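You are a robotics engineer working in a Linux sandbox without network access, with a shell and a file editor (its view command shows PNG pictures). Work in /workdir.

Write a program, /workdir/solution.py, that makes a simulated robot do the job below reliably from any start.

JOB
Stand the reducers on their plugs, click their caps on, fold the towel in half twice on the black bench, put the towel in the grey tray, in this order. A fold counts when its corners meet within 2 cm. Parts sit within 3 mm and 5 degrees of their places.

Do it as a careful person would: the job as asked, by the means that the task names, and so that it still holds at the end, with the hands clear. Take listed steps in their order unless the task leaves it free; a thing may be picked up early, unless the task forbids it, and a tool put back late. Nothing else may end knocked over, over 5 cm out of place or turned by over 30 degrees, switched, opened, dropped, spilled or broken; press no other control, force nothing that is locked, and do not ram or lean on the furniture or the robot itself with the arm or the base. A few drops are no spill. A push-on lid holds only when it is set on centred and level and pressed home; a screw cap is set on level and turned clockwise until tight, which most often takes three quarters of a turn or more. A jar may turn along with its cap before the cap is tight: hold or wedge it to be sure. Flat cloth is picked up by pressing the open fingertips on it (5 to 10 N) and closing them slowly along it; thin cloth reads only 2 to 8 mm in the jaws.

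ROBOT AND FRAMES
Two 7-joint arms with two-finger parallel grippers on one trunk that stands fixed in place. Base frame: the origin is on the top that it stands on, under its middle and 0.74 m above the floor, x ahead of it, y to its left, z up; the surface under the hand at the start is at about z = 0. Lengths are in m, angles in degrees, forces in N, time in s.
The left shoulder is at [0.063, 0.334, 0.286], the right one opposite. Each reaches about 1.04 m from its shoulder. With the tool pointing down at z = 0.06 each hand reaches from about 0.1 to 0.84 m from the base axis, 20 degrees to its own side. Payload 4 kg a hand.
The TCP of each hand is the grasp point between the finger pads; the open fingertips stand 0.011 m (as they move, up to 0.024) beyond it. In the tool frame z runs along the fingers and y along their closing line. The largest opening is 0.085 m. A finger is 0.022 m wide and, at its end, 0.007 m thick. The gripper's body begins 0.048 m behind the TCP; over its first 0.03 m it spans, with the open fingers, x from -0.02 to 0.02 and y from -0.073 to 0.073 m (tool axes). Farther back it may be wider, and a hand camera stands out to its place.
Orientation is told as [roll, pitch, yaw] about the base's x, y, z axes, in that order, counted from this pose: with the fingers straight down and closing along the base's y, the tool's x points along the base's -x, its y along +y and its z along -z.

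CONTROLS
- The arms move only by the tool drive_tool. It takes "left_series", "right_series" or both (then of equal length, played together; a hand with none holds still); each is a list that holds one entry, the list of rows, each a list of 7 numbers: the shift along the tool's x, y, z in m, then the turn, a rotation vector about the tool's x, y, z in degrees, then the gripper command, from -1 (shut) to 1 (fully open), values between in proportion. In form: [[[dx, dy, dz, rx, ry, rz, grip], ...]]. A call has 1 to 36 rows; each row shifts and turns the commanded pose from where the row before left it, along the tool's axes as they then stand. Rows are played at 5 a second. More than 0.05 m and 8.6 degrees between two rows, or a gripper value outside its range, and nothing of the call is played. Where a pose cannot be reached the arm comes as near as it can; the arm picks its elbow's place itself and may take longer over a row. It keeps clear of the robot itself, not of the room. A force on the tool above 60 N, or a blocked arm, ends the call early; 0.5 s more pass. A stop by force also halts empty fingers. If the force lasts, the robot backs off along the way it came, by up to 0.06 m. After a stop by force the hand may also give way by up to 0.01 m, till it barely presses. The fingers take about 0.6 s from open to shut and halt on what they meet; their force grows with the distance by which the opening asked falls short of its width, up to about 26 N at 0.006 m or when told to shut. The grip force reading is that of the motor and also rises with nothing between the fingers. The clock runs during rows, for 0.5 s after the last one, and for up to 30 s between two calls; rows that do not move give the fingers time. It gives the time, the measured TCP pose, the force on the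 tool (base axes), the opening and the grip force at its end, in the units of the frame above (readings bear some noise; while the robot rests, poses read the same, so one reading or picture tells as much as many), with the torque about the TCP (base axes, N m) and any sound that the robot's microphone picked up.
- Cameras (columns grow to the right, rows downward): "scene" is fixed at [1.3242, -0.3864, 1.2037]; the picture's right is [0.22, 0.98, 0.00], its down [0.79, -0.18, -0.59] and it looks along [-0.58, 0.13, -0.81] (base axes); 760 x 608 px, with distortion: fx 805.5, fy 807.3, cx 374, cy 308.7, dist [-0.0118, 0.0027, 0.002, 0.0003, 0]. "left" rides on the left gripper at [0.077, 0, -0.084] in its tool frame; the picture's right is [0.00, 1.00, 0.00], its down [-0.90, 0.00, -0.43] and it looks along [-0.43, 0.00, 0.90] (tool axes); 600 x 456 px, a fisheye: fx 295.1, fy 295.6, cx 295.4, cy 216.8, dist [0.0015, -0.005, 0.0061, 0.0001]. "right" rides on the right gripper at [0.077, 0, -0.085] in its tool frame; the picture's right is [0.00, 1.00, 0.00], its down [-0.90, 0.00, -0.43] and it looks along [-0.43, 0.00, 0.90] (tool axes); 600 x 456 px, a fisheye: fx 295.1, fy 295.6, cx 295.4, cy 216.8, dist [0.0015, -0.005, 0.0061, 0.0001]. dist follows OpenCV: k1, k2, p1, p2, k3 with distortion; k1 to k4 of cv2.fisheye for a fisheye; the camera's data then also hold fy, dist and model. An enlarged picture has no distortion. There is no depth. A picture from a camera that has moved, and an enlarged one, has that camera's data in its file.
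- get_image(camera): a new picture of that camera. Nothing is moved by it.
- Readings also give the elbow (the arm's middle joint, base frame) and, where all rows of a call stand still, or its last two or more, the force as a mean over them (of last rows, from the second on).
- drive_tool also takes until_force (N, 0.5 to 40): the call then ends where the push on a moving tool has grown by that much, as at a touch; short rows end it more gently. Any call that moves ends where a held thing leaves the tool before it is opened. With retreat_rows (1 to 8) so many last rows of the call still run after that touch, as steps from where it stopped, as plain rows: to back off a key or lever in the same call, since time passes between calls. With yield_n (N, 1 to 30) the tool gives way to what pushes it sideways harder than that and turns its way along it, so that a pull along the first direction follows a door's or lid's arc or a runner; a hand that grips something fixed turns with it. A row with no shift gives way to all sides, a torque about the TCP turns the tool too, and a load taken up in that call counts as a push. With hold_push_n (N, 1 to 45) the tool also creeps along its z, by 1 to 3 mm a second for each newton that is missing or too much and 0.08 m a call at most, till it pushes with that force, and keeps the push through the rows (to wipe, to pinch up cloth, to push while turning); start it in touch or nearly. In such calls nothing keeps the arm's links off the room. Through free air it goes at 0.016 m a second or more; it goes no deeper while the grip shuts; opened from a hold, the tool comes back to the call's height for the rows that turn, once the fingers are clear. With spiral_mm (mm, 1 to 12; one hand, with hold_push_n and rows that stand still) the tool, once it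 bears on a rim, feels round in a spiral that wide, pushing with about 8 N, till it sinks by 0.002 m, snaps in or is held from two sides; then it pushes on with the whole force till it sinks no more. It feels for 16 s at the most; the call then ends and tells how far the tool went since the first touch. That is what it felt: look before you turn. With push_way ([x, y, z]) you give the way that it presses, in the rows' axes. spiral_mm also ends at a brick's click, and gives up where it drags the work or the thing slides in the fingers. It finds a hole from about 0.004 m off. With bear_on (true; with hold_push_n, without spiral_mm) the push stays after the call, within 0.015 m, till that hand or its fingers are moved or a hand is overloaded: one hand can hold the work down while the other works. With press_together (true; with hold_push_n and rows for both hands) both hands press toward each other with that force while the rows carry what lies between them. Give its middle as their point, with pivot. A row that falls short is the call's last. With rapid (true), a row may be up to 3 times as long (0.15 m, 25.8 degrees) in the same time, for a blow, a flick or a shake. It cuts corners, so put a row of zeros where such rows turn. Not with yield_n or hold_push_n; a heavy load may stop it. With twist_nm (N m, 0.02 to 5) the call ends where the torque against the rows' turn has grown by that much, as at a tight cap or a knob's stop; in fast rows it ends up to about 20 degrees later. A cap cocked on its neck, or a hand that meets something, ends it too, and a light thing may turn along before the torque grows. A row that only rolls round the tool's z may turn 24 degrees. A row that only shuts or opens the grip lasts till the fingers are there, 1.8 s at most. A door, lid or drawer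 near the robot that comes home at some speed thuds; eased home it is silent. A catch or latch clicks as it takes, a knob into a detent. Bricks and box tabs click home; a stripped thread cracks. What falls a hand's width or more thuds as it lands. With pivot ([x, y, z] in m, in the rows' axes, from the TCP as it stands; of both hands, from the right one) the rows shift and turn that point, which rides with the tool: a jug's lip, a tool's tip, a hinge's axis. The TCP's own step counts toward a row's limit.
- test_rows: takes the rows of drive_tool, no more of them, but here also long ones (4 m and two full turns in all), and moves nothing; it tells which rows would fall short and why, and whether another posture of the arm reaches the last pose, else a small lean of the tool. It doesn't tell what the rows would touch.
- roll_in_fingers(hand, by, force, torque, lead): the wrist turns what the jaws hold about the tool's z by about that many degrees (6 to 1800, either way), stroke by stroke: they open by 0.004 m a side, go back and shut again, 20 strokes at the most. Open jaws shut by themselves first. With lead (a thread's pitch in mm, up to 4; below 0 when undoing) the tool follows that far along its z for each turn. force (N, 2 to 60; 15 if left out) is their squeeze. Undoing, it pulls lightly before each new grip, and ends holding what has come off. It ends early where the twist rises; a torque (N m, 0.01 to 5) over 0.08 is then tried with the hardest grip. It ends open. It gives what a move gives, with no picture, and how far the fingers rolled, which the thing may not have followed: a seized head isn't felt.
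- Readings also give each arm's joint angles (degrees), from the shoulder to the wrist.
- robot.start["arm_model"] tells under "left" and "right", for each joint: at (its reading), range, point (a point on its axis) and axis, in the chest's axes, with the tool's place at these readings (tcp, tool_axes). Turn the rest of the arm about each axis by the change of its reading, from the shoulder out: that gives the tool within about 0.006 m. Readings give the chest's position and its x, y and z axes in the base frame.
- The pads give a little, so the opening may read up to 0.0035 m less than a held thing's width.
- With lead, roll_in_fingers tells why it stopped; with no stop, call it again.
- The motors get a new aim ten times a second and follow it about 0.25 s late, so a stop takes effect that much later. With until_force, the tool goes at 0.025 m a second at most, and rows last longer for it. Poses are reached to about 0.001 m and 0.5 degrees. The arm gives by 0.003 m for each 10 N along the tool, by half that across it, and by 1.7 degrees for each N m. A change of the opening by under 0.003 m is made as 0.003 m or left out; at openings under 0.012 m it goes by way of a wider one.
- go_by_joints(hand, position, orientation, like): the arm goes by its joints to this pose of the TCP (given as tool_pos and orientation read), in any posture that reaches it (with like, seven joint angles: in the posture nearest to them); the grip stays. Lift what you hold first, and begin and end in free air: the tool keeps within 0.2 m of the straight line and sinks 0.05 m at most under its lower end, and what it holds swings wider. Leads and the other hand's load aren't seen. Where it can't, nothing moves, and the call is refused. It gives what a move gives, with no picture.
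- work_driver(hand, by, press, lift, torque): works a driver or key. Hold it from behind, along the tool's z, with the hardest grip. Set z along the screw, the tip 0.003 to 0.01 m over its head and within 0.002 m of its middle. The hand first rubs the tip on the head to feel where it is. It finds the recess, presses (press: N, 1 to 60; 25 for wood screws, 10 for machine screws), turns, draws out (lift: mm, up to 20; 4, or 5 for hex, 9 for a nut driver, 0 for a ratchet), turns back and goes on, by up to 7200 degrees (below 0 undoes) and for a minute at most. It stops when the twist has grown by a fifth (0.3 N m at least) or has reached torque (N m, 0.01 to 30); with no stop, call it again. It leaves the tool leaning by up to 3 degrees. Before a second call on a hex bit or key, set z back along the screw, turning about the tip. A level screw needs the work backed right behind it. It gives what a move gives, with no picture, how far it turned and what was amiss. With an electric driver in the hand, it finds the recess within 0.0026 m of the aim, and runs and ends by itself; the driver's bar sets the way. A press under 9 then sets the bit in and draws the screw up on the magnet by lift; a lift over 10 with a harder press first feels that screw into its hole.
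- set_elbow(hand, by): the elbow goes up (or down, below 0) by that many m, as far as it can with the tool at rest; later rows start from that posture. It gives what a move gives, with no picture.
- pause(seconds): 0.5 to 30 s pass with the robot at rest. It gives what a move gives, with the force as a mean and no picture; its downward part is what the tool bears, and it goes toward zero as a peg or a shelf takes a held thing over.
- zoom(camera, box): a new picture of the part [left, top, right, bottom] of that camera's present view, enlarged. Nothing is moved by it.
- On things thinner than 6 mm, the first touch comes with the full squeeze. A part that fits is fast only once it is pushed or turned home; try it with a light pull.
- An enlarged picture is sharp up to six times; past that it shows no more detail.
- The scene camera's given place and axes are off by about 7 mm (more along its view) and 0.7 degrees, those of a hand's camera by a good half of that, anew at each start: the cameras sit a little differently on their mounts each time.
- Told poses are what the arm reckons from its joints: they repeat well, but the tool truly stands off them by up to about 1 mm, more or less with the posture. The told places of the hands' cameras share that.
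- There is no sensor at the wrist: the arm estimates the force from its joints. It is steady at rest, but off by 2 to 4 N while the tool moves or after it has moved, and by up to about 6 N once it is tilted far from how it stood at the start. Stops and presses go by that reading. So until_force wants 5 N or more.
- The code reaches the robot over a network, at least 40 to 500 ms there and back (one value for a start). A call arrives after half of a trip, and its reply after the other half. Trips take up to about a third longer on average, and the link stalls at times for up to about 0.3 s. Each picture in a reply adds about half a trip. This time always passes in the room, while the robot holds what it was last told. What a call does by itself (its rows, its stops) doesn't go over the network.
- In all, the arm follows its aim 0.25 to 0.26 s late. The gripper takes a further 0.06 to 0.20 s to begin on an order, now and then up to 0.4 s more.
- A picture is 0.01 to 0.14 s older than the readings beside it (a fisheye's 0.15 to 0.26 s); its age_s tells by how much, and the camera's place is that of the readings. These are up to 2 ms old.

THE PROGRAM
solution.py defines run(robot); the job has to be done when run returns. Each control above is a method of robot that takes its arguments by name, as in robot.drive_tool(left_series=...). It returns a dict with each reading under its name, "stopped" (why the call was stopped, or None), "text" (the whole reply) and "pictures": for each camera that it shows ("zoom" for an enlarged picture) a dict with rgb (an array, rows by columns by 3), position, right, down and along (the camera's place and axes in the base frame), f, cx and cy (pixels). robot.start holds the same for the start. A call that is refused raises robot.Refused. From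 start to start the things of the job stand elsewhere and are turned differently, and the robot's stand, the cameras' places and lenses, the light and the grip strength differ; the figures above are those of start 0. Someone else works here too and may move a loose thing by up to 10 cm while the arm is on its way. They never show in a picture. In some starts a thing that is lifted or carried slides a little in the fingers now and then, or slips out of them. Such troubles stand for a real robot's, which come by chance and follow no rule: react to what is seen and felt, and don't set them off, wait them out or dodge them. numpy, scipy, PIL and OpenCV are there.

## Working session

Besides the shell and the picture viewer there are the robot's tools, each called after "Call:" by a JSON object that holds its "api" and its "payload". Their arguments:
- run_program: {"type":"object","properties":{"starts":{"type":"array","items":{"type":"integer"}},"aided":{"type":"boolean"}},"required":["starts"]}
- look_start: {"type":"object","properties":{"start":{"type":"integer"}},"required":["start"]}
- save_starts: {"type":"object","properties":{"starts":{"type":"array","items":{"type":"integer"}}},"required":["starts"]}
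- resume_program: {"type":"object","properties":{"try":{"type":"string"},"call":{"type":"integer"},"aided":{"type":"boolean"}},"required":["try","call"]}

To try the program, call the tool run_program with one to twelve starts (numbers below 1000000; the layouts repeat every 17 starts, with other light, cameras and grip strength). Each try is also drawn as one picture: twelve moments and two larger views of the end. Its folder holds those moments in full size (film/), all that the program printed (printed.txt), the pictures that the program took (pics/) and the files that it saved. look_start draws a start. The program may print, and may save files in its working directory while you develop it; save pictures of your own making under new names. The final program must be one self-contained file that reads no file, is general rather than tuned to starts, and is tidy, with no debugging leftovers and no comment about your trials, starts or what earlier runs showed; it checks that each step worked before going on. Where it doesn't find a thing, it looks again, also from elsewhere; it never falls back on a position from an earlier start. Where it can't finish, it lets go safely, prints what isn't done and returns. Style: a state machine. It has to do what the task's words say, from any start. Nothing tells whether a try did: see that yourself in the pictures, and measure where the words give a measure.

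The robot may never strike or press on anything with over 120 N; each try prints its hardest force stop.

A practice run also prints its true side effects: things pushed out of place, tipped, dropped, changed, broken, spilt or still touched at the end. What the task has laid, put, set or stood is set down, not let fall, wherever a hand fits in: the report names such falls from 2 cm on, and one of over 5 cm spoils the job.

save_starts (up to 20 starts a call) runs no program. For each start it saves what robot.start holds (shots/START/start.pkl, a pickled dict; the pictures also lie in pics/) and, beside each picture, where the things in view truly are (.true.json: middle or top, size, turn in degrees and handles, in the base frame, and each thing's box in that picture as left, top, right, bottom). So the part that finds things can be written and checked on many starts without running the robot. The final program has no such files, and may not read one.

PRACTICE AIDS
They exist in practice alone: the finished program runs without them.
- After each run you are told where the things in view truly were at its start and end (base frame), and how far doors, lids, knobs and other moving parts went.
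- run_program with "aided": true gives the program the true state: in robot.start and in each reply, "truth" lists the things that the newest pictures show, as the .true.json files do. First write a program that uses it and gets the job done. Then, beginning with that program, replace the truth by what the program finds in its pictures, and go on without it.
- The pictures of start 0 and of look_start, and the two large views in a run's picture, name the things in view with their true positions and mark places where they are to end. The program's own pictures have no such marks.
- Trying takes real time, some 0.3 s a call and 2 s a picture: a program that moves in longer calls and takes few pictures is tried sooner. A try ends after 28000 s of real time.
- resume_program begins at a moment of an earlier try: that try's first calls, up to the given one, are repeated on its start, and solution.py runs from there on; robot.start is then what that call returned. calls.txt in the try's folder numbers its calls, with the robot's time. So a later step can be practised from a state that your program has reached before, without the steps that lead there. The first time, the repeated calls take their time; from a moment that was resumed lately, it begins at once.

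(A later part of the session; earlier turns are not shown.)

View /workdir/view/t.png

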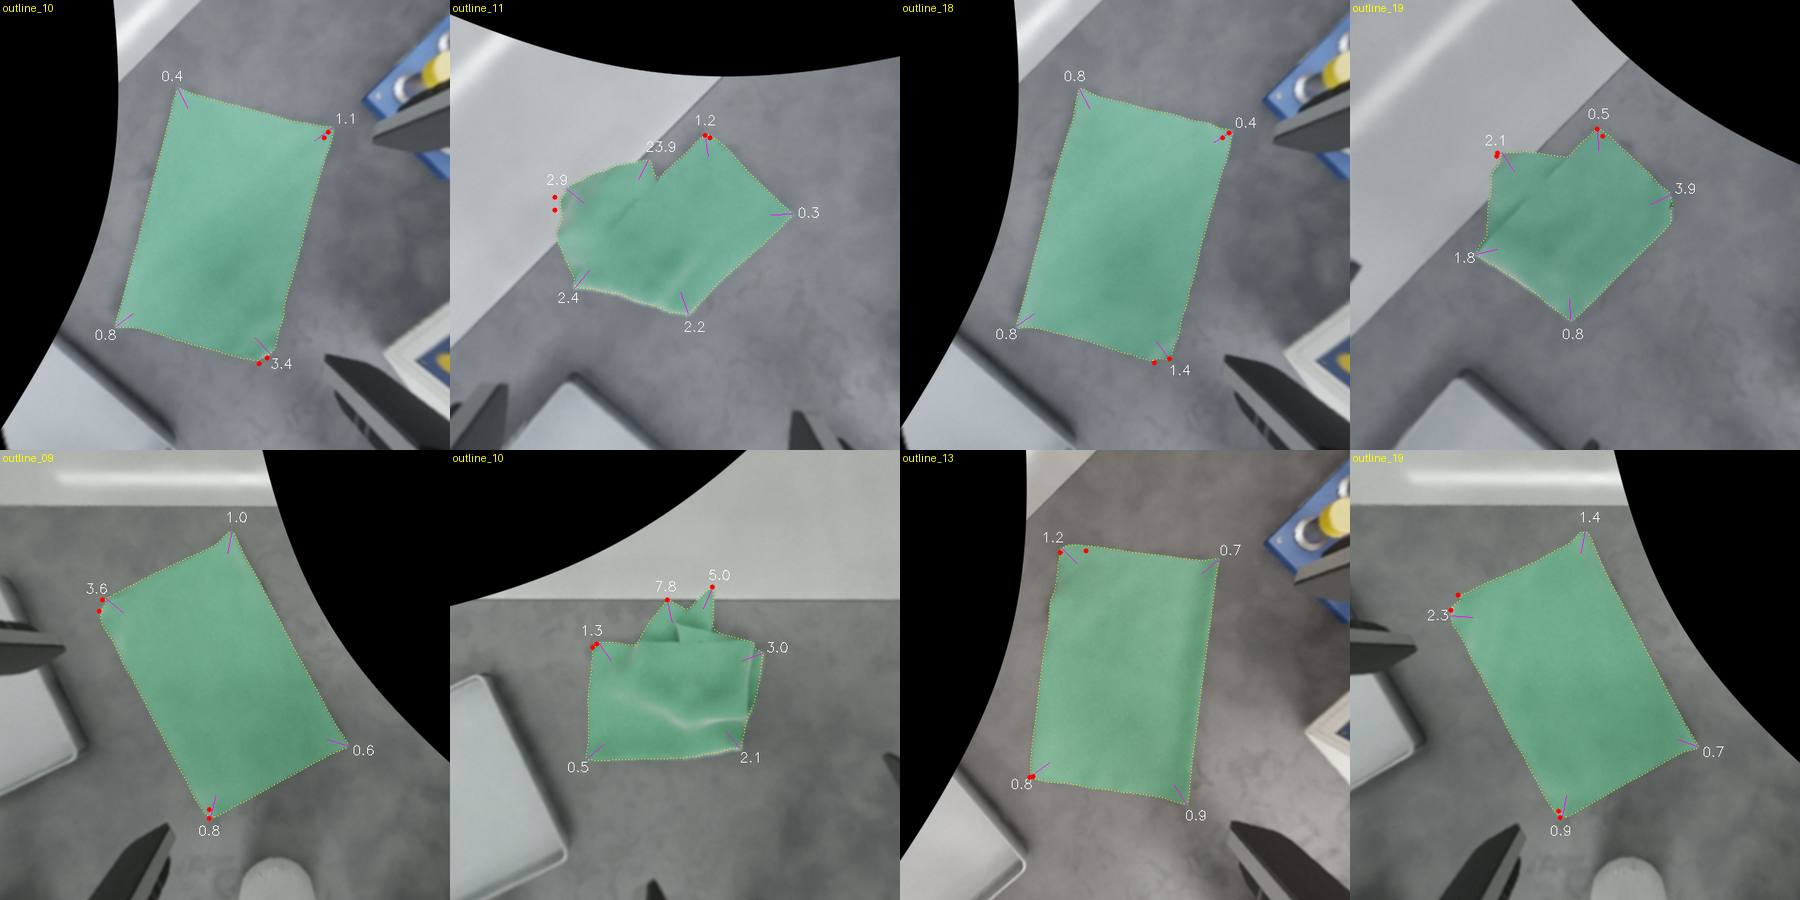

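```bash
cd /workdir; ls; wc -l dev/src/*.py dev/*.py | tail -80; cat dev/build.sh; ls runs | tail -30
```

```text
dev
pics
runs
shots
solution.py
start0
view
   117 dev/src/00_head.py
    35 dev/src/05_dbg.py
   218 dev/src/10_view.py
   266 dev/src/20_things.py
    54 dev/src/22_bench.py
    93 dev/src/25_cloth.py
   322 dev/src/30_body.py
   300 dev/src/40_fit.py
   260 dev/src/50_towel.py
   310 dev/src/60_fold.py
   220 dev/src/80_job.py
    44 dev/base.py
    23 dev/cam0.py
    10 dev/crop.py
    29 dev/e1.py
    17 dev/e10.py
    16 dev/e11.py
    21 dev/e12.py
    21 dev/e13.py
    20 dev/e14.py
    20 dev/e15.py
    20 dev/e16.py
    19 dev/e17.py
    19 dev/e18.py
    30 dev/e19.py
    23 dev/e2.py
    16 dev/e20.py
    18 dev/e21.py
    22 dev/e22.py
    16 dev/e23.py
    14 dev/e24.py
    18 dev/e25.py
    29 dev/e26.py
    27 dev/e3.py
    33 dev/e4.py
    15 dev/e5.py
    19 dev/e6.py
    28 dev/e7.py
    20 dev/e8.py
    18 dev/e9.py
    33 dev/exp_fit.py
    78 dev/geo_fit.py
    19 dev/h0.py
     5 dev/h1.py
   225 dev/hx.py
    29 dev/lib.py
    15 dev/show.py
    25 dev/summ.py
    16 dev/t_find.py
    14 dev/t_green.py
    28 dev/t_lay.py
    32 dev/t_map.py
    14 dev/t_out.py
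    42 dev/t_stow.py
    14 dev/t_tray.py
    12 dev/tile.py
    12 dev/x1.py
    16 dev/x2.py
    26 dev/x3.py
    28 dev/x4.py
    24 dev/x5.py
    38 dev/xl.py
  3565 total
#!/bin/bash
cd /workdir; cat dev/src/[0-8]*.py "$@" > solution.py; python3 -c "import ast;ast.parse(open('solution.py').read())"
043_start4
043_start5
043_start6
043_start7
043_start8
043_start9
044_start0
045_start2
046_start0
047_start0
048_start0
049_start0
050_start0
051_start0
052_start0
053_start0
054_start0
055_start0
056_start0
057_start0
058_start0
059_start0
059_start12
059_start2
059_start4
059_start5
059_start6
059_start8
059_start9
060_start12
```

```bash
cd /workdir; cat dev/src/00_head.py dev/src/05_dbg.py dev/src/30_body.py
```

```text
"""Fits reducers and dust caps on their plate, then folds the towel twice and lays it in the tray.

Lengths are in metres, angles in degrees and places in the robot's base frame. A pose of a hand is
[x, y, z, yaw, lean, side]: the TCP, its turn about the vertical, and its tilt about the closing
line (lean) and across it (side).
"""
import itertools
from dataclasses import dataclass, field

import cv2
import numpy as np
from scipy import ndimage
from scipy.optimize import least_squares, minimize
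from scipy.spatial.transform import Rotation

HANDS = ("left", "right")
UP = np.array([0.0, 0.0, 1.0])
TOOL_DOWN = np.diag([-1.0, 1.0, -1.0])
OPEN = 0.085
CAMERA_PLACE = np.array([0.077, 0.0, -0.085])


class Trouble(Exception):
    """A step has not worked; the state machine decides how to go on."""


# ---------------------------------------------------------------- geometry

def fellow(hand):
    return HANDS[1 - HANDS.index(hand)]


def norm(v):
    return np.linalg.norm(v, axis=-1)


def unit(v):
    v = np.asarray(v, float)
    return v / np.maximum(norm(v), 1e-9)[..., None]


def heading(degrees):
    angle = np.radians(degrees)
    return np.stack([np.cos(angle), np.sin(angle)], -1)


def bearing(v):
    v = np.asarray(v, float)
    return np.degrees(np.arctan2(v[..., 1], v[..., 0]))


def across(v):
    """The plane vector turned by a quarter turn to the left."""
    v = np.asarray(v, float)
    return np.stack([-v[..., 1], v[..., 0]], -1)


def wrap(degrees):
    return (degrees + 180.0) % 360.0 - 180.0


def at_height(xy, z):
    xy = np.asarray(xy, float)[..., :2]
    return np.concatenate([xy, np.broadcast_to(z, xy.shape[:-1])[..., None]], -1)


def grid(*axes):
    return np.stack(np.meshgrid(*axes, indexing="ij"), -1)


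def ring(count):
    return heading(np.arange(count) * 360.0 / count)


def tool_axes(pose):
    """The tool's axes, as columns, of one pose or an array of them."""
    pose = np.asarray(pose, float)
    flat = pose.reshape(-1, 6)
    turn = Rotation.from_rotvec(flat[:, 3:4] * UP, degrees=True).as_matrix()
    tilt = Rotation.from_rotvec(flat[:, [5, 4, 3]] * [1, 1, 0], degrees=True).as_matrix()
    return (turn @ TOOL_DOWN @ tilt).reshape(pose.shape[:-1] + (3, 3))


def tool_angles(axes):
    """Yaw, lean and side of a tool with these axes."""
    whole = Rotation.from_matrix(TOOL_DOWN @ axes)
    quat = whole.as_quat()
    twist = 2 * np.arctan2(quat[2], quat[3])
    side, lean, _ = (Rotation.from_rotvec(-twist * UP) * whole).as_rotvec(degrees=True)
    return np.array([wrap(-np.degrees(twist)), lean, side])


def shifted(pose, by):
    pose = np.array(pose, float)
    pose[..., :len(by)] += by
    return pose


def advanced(pose, by):
    """The pose moved along its own fingers."""
    pose = np.array(pose, float)
    pose[..., :3] += by * tool_axes(pose)[..., 2]
    return pose


def raised(pose, z):
    pose = np.array(pose, float)
    pose[..., 2] = z
    return pose


def tip_reach(width):
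    """How far the fingertips stand beyond the TCP at this opening."""
    return np.interp(width, [0, 0.018, 0.035, 0.046, 0.055, 0.07, 0.085],
                     [0.0239, 0.0242, 0.0232, 0.0217, 0.02, 0.0162, 0.0106])


def dbg(*args):
    def fmt(a):
        if isinstance(a, (list, tuple)): return '[' + ' '.join(fmt(b) for b in a) + ']'
        if isinstance(a, np.ndarray): return fmt(a.tolist()) if a.ndim else fmt(a.item())
        if isinstance(a, (float, np.floating)): return ('%.3f' if abs(a) < 1 else '%.1f') % a
        return str(a)
    with open('dbg.txt', 'a') as f: f.write(' '.join(fmt(a) for a in args) + '\n')




import time as _time
_T0 = _time.time()
def dbg_clock(): return _time.time() - _T0
def dbg_cloth(body, what, camera='scene'):
    r = body.robot.get_image(camera=camera)
    t = [x for x in r.get('truth', []) if x['name'] == 'towel']
    if not t: return
    t = t[0]; c = _C[0] = np.array(t['own_corners'])
    dbg('    [%s]' % what, c, 'sides', norm(c - np.roll(c, -1, 0)), 'diag', norm(c[:2] - c[2:]), 'open', t.get('lies_open'), 'top', t.get('top_z'), 'MAX %.0f %.0f' % (1e3 * norm(c[:, None] - c).max(), 1e3 * norm(c[:, None, :2] - c[:, :2]).max()))
_N = [0]
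def dbg_outline(outline):
    _N[0] += 1
    view = outline.view; plan = Plan.around(outline.middle, 0.28, 0.001)
    im = np.ascontiguousarray(np.uint8(np.dstack(plan.lay(view, 0.003, *np.moveaxis(view.rgb, -1, 0)))))
    px = lambda p: np.int32(np.round(plan.cell(p)[..., ::-1]))
    for p, h in zip(px(outline.points[::2]), outline.hidden[::2]): im[np.clip(p[1], 0, 559), np.clip(p[0], 0, 559)] = (255, 0, 0) if h else (255, 255, 0)
    tips = outline.tips()
    for t in tips: cv2.line(im, tuple(px(t.place)), tuple(px(t.place + 0.027 * t.inward)), (255, 0, 255))
    im = np.ascontiguousarray(im[::-1, ::-1])
    for t in tips: cv2.putText(im, '%.1f' % t.flaw, tuple(559 - px(t.place - 0.018 * t.inward) + [-12, 5]), 0, 0.55, (255, 255, 255), 1)
    for k, c in enumerate(_C[0] if _C[0] is not None else []): cv2.circle(im, tuple(559 - px(c)), 3, (255, 0, 0), -1)
    cv2.imwrite('outline_%02d.png' % _N[0], im[..., ::-1])
    dbg('  outline', _N[0], 'area %.3f' % (outline.area / 0.115), 'hidden', int(outline.hidden.sum()), [(t.place, t.flaw) for t in tips[:6]])
_C = [None]
# ---------------------------------------------------------------- the robot

class Body:
    """The robot's arms, grippers and cameras."""

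    def __init__(self, robot):
        self.robot = robot
        self.reading = robot.start
        self.sounds = ""
        self.opening = {hand: OPEN for hand in HANDS}
        self.mounts = {camera: np.zeros(6) for camera in ("scene",) + HANDS}
        self.shoulder, self.wrist_sense = {}, {}
        for hand in HANDS:
            model = robot.start["arm_model"][hand]
            points = np.array(model["point"])
            self.shoulder[hand] = points[1] + robot.start["chest position"]
            self.wrist_sense[hand] = np.sign(np.dot(model["axis"][6], np.array(model["tool_axes"])[2]))
            self.upper_arm, self.forearm = norm(points[3] - points[1]), norm(points[5] - points[3])
            self.hand_length = norm(points[5] - model["tcp"])
        self.tilts = self._least_tilts()

    def _least_tilts(self):
        """For each distance from the shoulder and height, in cm, the least outward tilt at which the fingertips get there."""
        tilts = np.arange(-56.0, 57.0, 2.0)
        spots = grid(np.arange(0.0, 1.05, 0.01), np.arange(0.0, 0.6, 0.01), tilts)
        poses = np.zeros(spots.shape[:-1] + (6,))
        poses[..., [0, 2, 4]], poses[..., 3] = spots, 180.0
        poses[..., :3] += at_height(self.shoulder["left"], 0.0) - tool_axes(poses[0, 0])[..., 2] * tip_reach(0.0)
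        return tilts[np.argmin(np.abs(tilts) + 3000 * np.maximum(0.016 - self.arm("left", poses)[2], 0), -1)]

    def tilt(self, hand, tips):
        """The least outward tilt at which the hand's fingertips get to these points."""
        cells = 100 * np.stack([norm(tips[..., :2] - self.shoulder[hand][:2]), tips[..., 2]])
        return ndimage.map_coordinates(self.tilts, cells.reshape(2, -1), order=1, mode="nearest").reshape(tips.shape[:-1])

    def holding_poses(self, hand, tips, yaws):
        """Poses that put the shut fingertips at these points, as upright as the arm allows."""
        tips = np.asarray(tips, float)
        off_middle = heading(yaws - self.middle_yaw(hand, tips))
        tilt = self.tilt(hand, tips)[..., None] * off_middle * [1, -1]
        poses = np.concatenate([tips, np.broadcast_to(yaws, tips.shape[:-1])[..., None], tilt], -1)
        return advanced(poses, -tip_reach(0.0))

    def tips(self, hand):
        """Where the shut fingertips are."""
        return self.place(hand) + self.axes(hand)[:, 2] * tip_reach(0.0)

    def place(self, hand):
        return np.array(self.reading[f"{hand}_tool_pos"], float)

    def axes(self, hand):
        return Rotation.from_euler("xyz", self.reading[f"{hand}_orientation"], degrees=True).as_matrix() @ TOOL_DOWN

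    def width(self, hand):
        return self.reading[f"{hand}_width"]

    def force(self, hand):
        return np.array(self.reading[f"{hand}_force"], float)

    def pose(self, hand):
        """The measured pose; its yaw counts whole turns as the last joint does."""
        pose = np.r_[self.place(hand), tool_angles(self.axes(hand))]
        wound = self.middle_yaw(hand, pose) - self.wrist_sense[hand] * self.reading[f"{hand}_joint angles"][6]
        pose[3] = wound + wrap(pose[3] - wound)
        return pose

    def middle_yaw(self, hand, place):
        """The yaw at which the last joint is in the middle of its range."""
        return bearing(np.asarray(place)[..., :2] - self.shoulder[hand][:2]) + 180.0

    def arm(self, hand, poses):
        """Wrist and elbow for these poses, and the room in metres that is left to the arm's limits."""
        along = tool_axes(poses)[..., 2]
        wrist = poses[..., :3] - self.hand_length * along
        span = wrist - self.shoulder[hand]
        length = np.clip(norm(span), 0.15, self.upper_arm + self.forearm - 1e-4)
        ahead = (length ** 2 + self.upper_arm ** 2 - self.forearm ** 2) / (2 * length)
        aside = unit(UP - unit(span) * unit(span)[..., 2:])
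        elbow = self.shoulder[hand] + unit(span) * ahead[..., None] + aside * np.sqrt(self.upper_arm ** 2 - ahead ** 2)[..., None]
        bend = np.degrees(np.arccos(np.clip(np.sum(unit(wrist - elbow) * along, -1), -1, 1)))
        wound = np.abs(poses[..., 3] - self.middle_yaw(hand, poses))
        limits = [self.upper_arm + self.forearm - 0.012 - norm(span), norm(span) - 0.255, norm(span[..., :2]) - 0.15,
                  (112 - bend) * 0.003, (bend - 12) * 0.003, (195 - wound) * 0.002]
        return wrist, elbow, np.min(limits, 0)

    def view(self, camera, picture=None):
        """A new picture of that camera, or one that was taken with the present readings."""
        picture = picture or self.robot.get_image(camera=camera)["pictures"][camera]
        tool = (self.place(camera), self.axes(camera), self.width(camera)) if camera in HANDS else None
        return View(picture, camera, tool).mount(self.mounts[camera])

    def rows(self, tracks, openings):
        rows = []
        for before, after, opening in zip(tracks[:-1], tracks[1:], openings):
            axes = tool_axes(before)
            turn = Rotation.from_matrix(axes.T @ tool_axes(after)).as_rotvec(degrees=True)
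            grip = np.clip(2 * opening / OPEN - 1, -1, 1)
            rows.append([float(v) for v in (*((after[:3] - before[:3]) @ axes), *turn, grip)])
        return rows

    def move(self, paths, speed=0.2, openings=None, rest=1, least=1, **options):
        """Drive each hand through its poses, leg by leg and together, then stand still for some rows.

        Openings are reached gradually over the first leg. Returns why the call was stopped, if it was.
        """
        paths = {hand: np.atleast_2d(np.array(path, float)) for hand, path in paths.items()}
        tracks = {hand: [self.pose(hand)] for hand in paths}
        grips = {hand: [] for hand in paths}
        for leg in range(len(next(iter(paths.values())))):
            steps = {hand: paths[hand][leg] - tracks[hand][-1] for hand in paths}
            count = max(max(norm(step[:3]) / (0.2 * speed), norm(step[3:]) / 8.0) for step in steps.values())
            count = max(int(np.ceil(count - 1e-6)), least)
            for hand, step in steps.items():
                wanted = (openings or {}).get(hand, self.opening[hand])
                tracks[hand] += list(tracks[hand][-1] + np.outer(np.arange(1, count + 1) / count, step))
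                grips[hand] += list(np.linspace(self.opening[hand], wanted, count + 1)[1:])
                self.opening[hand] = wanted
        rows = {hand: self.rows(track + track[-1:] * rest, grips[hand] + grips[hand][-1:] * rest) for hand, track in tracks.items()}
        return self.play(rows, **options)

    def play(self, rows, **options):
        for first in range(0, len(next(iter(rows.values()))), 36):
            self.reading = self.robot.drive_tool(**{f"{hand}_series": [part[first:first + 36]] for hand, part in rows.items()}, **options)
            self.sounds += f" {self.reading.get('heard') or ''}"
            if self.reading["stopped"]:
                break
        return self.reading["stopped"]

    def stay(self, hands, rows=1, **options):
        return self.move({hand: self.pose(hand) for hand in hands}, rest=rows - 1, **options)

    def grip(self, openings, rows=1, **options):
        """Bring the fingers to these openings over so many rows, with the hands at rest."""
        return self.move({hand: self.pose(hand) for hand in openings}, openings=openings, least=rows, **options)

    def settle(self, hand, pose):
        """Go to a pose close by, and take out what the arm falls short of it."""
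        for _ in range(3):
            miss = pose - self.pose(hand)
            if norm(miss[:2]) < 0.0004 and abs(miss[2]) < 0.001 and norm(miss[3:]) < 0.5:
                break
            self.move({hand: pose}, speed=0.08)

    def lift(self, hand, by, speed=0.12):
        return self.move({hand: shifted(self.pose(hand), [0, 0, by])}, speed=speed)

    def lower(self, hand, z, force, speed=0.02):
        """Go straight down to this height; True if the hand met something on the way."""
        return bool(self.move({hand: raised(self.pose(hand), z)}, speed=speed, until_force=force))

    def push_down(self, hand, force, rows, **options):
        """Bear down with this force, wherever the fingers point."""
        return self.stay([hand], rows, hold_push_n=force, push_way=[float(v) for v in -self.axes(hand)[2]], **options)

    def elbow_up(self, hand):
        short = self.arm(hand, self.pose(hand))[1][2] - self.reading[f"{hand}_elbow"][2]
        if short > 0.025:
            self.reading = self.robot.set_elbow(hand=hand, by=float(short))


def hand_balls(width):
    """Balls [x, y, z, radius], in the tool's frame, that cover a hand at this opening."""
    gap, tip = width / 2, tip_reach(width)
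    finger = [(-0.007, gap + 0.004, tip - 0.005, 0.005), (0.007, gap + 0.004, tip - 0.005, 0.005),
              (-0.005, gap + 0.007, tip - 0.022, 0.009), (0.005, gap + 0.007, tip - 0.022, 0.009),
              (0.0, gap + 0.016, tip - 0.046, 0.017), (0.0, gap / 2 + 0.034, -0.068, 0.021)]
    trunk = [(0.0, 0.0, z, 0.046) for z in (-0.1, -0.15, -0.2, -0.25, -0.31)]
    fittings = [(0.086, 0.0, -0.097, 0.026), (0.056, 0.0, -0.115, 0.02), (0.055, 0.0, -0.19, 0.045), (-0.045, 0.0, -0.105, 0.03)]
    return np.array(finger + [(x, -y, z, r) for x, y, z, r in finger] + trunk + fittings)


class Room:
    """What the hands have to keep clear of, and the choice of poses and ways among it."""

    def __init__(self, body):
        self.body = body
        self.plate = self.leaflet = self.tray = self.brink = None
        self.posts = np.zeros((0, 4))

    def balls(self, hand, poses, width):
        """Middles and radii of balls over the hand, then over the arm, and the room to the arm's limits."""
        local = hand_balls(width)
        middles = poses[..., None, :3] + np.einsum("...ij,kj->...ki", tool_axes(poses), local[:, :3])
        wrist, elbow, room = self.body.arm(hand, poses)
        shares = np.linspace(0.2, 1.0, 5)[:, None]
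        shoulder = self.body.shoulder[hand]
        limbs = [wrist[..., None, :] + shares * (elbow - wrist)[..., None, :], shoulder + shares * (elbow - shoulder)[..., None, :]]
        return np.concatenate([middles] + limbs, -2), np.r_[local[:, 3], np.full(10, 0.05)], room

    def gaps(self, hand, poses, width, posts=None, other=None):
        """For each pose, the least gap between the arm and things, and the room to the arm's limits.

        Posts are upright cylinders [x, y, radius, top]; other is the pose of the other hand.
        """
        poses = np.asarray(poses, float)
        middles, radii, room = self.balls(hand, poses, width)
        own = [(*self.body.shoulder[h][:2], 0.06, 0.36) for h in HANDS] + [(0.0, 0.0, 0.06, 0.16), (-0.01, 0.0, 0.035, 1.0)]
        posts = np.concatenate([self.posts if posts is None else np.reshape(posts, (-1, 4)), own])
        near = middles[..., :-10, None, :]
        beside = np.maximum(norm(near[..., :2] - posts[:, :2]) - posts[:, 2], 0.0)
        gap = (np.hypot(beside, np.maximum(near[..., 2] - posts[:, 3], 0.0)).min(-1) - radii[:-10]).min(-1)
        gap = np.minimum(gap, (middles[..., 4:, 2] - radii[4:])[..., radii[4:] > 0.015].min(-1))
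        if self.leaflet is not None:
            gap = np.minimum(gap, (self.to_leaflet(middles) - radii).min(-1) - 0.008)
        if self.tray is not None:
            beside = np.abs(np.abs(in_frame(self.tray, middles)).max(-1) - TRAY_HALF)
            gap = np.minimum(gap, (np.hypot(beside, np.maximum(middles[..., 2] - TRAY_RIM, 0.0)) - radii).min(-1))
        other = self.body.pose(fellow(hand)) if other is None else np.asarray(other)
        others, other_radii, _ = self.balls(fellow(hand), other, self.body.opening[fellow(hand)])
        apart = norm(middles[..., :, None, :] - others[..., None, :, :]) - radii[:, None] - other_radii
        return np.minimum(gap, apart.min((-1, -2)) - 0.01), room

    def to_leaflet(self, points):
        local = in_frame(self.leaflet, points)
        depth, height = local[..., 1] + LEAFLET_HALF[1], points[..., 2]
        slope = unit(LEAFLET_SLOPE)
        front = height * -slope[0] - depth * slope[1]
        over = -depth * slope[0] + height * slope[1] - norm(LEAFLET_SLOPE)
        section = np.where((front > 0) & (over > 0), np.hypot(front, over),
                           np.max([front, height - LEAFLET_SLOPE[1], depth - 2 * LEAFLET_HALF[1]], 0))
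        return np.hypot(np.maximum(section, 0.0), np.maximum(np.abs(local[..., 0]) - LEAFLET_HALF[0], 0.0))

    def clearance(self, places, overhang=0.0):
        """How far these places of the bench are from the things that stay on it, and from its edges."""
        def outside(pose, half):
            beyond = np.abs(in_frame(pose, places)) - half
            return norm(np.maximum(beyond, 0.0)) + np.minimum(beyond.max(-1), 0.0)

        feet = [*(self.body.shoulder[hand][:2] for hand in HANDS), np.zeros(2)]
        gaps = [norm(places - foot) - 0.055 for foot in feet]
        gaps += [outside(pose, half) for pose, half in ((self.plate, PLATE_HALF), (self.leaflet, LEAFLET_HALF), (self.tray, TRAY_HALF)) if pose is not None]
        if self.brink is not None:
            depth = in_frame(self.brink, places)[..., 1]
            gaps += [depth + overhang, BENCH_DEPTH - depth]
        return np.min(gaps, 0)

    def in_sight(self, view, place):
        """Whether the camera sees this place of the bench, and not the leaflet in front of it."""
        return self.leaflet is None or self.to_leaflet(np.linspace(at_height(place, 0.02), view.place, 80)).min() > 0.004

    def strain(self, hand, poses, width, posts=None, other=None, rise=0.06):
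        """How awkward it is to work at each pose and to rise from it; 100 and more where it can't be done."""
        poses = np.asarray(poses, float)
        gap, room = np.minimum(self.gaps(hand, poses, width, posts, other),
                               self.gaps(hand, shifted(poses, [0, 0, rise]), width, posts, other))
        wound = np.abs(poses[..., 3] - self.body.middle_yaw(hand, poses))
        return (600 * np.maximum(0.014 - gap, 0) + 30 * np.maximum(0.04 - gap, 0) + 60 * np.maximum(0.025 - room, 0)
                + (wound / 110) ** 2 + (wound / 145) ** 8 + 100 * (gap < 0.001) + (room < 0) * (100 - 1000 * room))

    def way(self, hand, goal, height, width):
        """Poses that lead from where the hand is to the goal: up, across and down."""
        start = self.body.pose(hand)
        aside = across(unit(goal[:2] - start[:2]))
        best = None
        for extra, bow in sorted(itertools.product((0.0, 0.05, 0.12, 0.24), (0.0, -0.08, 0.08, -0.18, 0.18)), key=lambda c: c[0] + abs(c[1])):
            first, last = (raised(pose, max(pose[2], height + extra)) for pose in (start, goal))
            path = [first, shifted((first + last) / 2, bow * aside), last, goal]
            legs = np.concatenate([np.linspace(a, b, 8) for a, b in zip(path[:2], path[1:3])])
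            gap, room = self.gaps(hand, legs, width)
            slack = min(gap.min() - min(0.02, gap[0], gap[-1]), room.min() - min(0.0, room[0]))
            if best is None or slack > best[0]:
                best = slack, path
            if slack > -0.001:
                break
        return [pose for before, pose in zip([start] + best[1], best[1]) if norm(pose - before) > 0.002] or [goal]

    def travel(self, hand, goal, height, opening=None, speed=0.24):
        """Take the hand to the goal, crossing at this height at least."""
        body = self.body
        opening = body.opening[hand] if opening is None else opening
        for _ in range(3):
            path = self.way(hand, goal, height, max(opening, body.width(hand)))
            stopped = body.move({hand: path}, speed=speed, openings={hand: opening}, rest=2)
            miss = body.pose(hand) - goal
            if norm(miss[:3]) < 0.006 and norm(miss[3:]) < 3.0:
                return
            if stopped and "left the tool" in stopped:
                raise Trouble("the load has left the fingers")
            body.elbow_up(hand)
        raise Trouble(f"the {hand} hand doesn't get to its place")

    def look_pose(self, hand, target, height, turn=0.0):
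        """An easy pose, about this much turned from the wrist's middle, whose camera looks at the target."""
        yaws = self.body.middle_yaw(hand, target) + turn + np.arange(-45.0, 46.0, 15.0)
        options = grid(yaws, np.arange(-30.0, 41.0, 10.0), [0.0, 0.04, 0.08]).reshape(-1, 3)
        poses = np.c_[np.tile(at_height(target, height), (len(options), 1)), options[:, :2], np.zeros(len(options))]
        poses[:, :2] -= heading(options[:, 0] + 180) * (0.1 * height - 0.03) + unit(target[:2] - self.body.shoulder[hand][:2]) * options[:, 2:]
        strain = self.strain(hand, poses, OPEN, rise=0.0) + np.abs(options[:, 1]) / 10 + 20 * options[:, 2] + np.abs(options[:, 0] - yaws[3]) / 20
        return poses[strain.argmin()]

    def look(self, hand, target, height, turn=0.0):
        self.travel(hand, self.look_pose(hand, target, height, turn), height, OPEN)
        return self.body.view(hand)

    def look_over(self, hand, places):
        """A picture from the lowest easy pose at which the open fingers hide none of these places."""
        middle = (places.min(0) + places.max(0)) / 2
        options = grid(np.arange(-105.0, 106.0, 15.0), [0.0, -10.0, 10.0, 20.0, 30.0], np.arange(0.18, 0.52, 0.03), np.arange(-0.3, 0.2, 0.02))
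        turn, lean, height, ahead = options.reshape(-1, 4).T
        yaw = self.body.middle_yaw(hand, middle) + turn
        poses = np.c_[middle - ahead[:, None] * heading(yaw), height, yaw, lean, 0 * lean]
        local = (at_height(places, 0.0) - poses[:, None, :3]) @ tool_axes(poses) - CAMERA_PLACE
        back = bearing(local[..., [2, 0]] * [1, -1])
        side = np.degrees(np.arcsin(np.abs(unit(local)[..., 1])))
        unseen = np.maximum(np.max([-14 - back, back - 32, side - 48], (0, 2)), 0.0)
        costs = 30 * height + np.abs(lean) / 8 + 1.5 * unseen + np.abs(back.mean(1) - 9) / 10
        best = np.inf, None
        for some in np.array_split(np.argsort(costs)[:2400], 24):
            if costs[some[0]] < best[0]:
                total = costs[some] + self.strain(hand, poses[some], OPEN, rise=0.0)
                best = min(best, (total.min(), some[total.argmin()]))
        self.travel(hand, poses[best[1]], 0.18, OPEN)
        return self.body.view(hand)

    def park_pose(self, hand):
        """A pose out of the way, to the hand's own side."""
        place = self.body.shoulder[hand][:2] + (0.31 * heading(5.0) if hand == "left" else 0.42 * heading(-30.0))
        return np.r_[place, 0.34, self.body.middle_yaw(hand, place), 0.0, 0.0]

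    def park(self, hand):
        if norm(self.body.place(hand) - self.park_pose(hand)[:3]) > 0.01:
            self.travel(hand, self.park_pose(hand), 0.2, OPEN)
```

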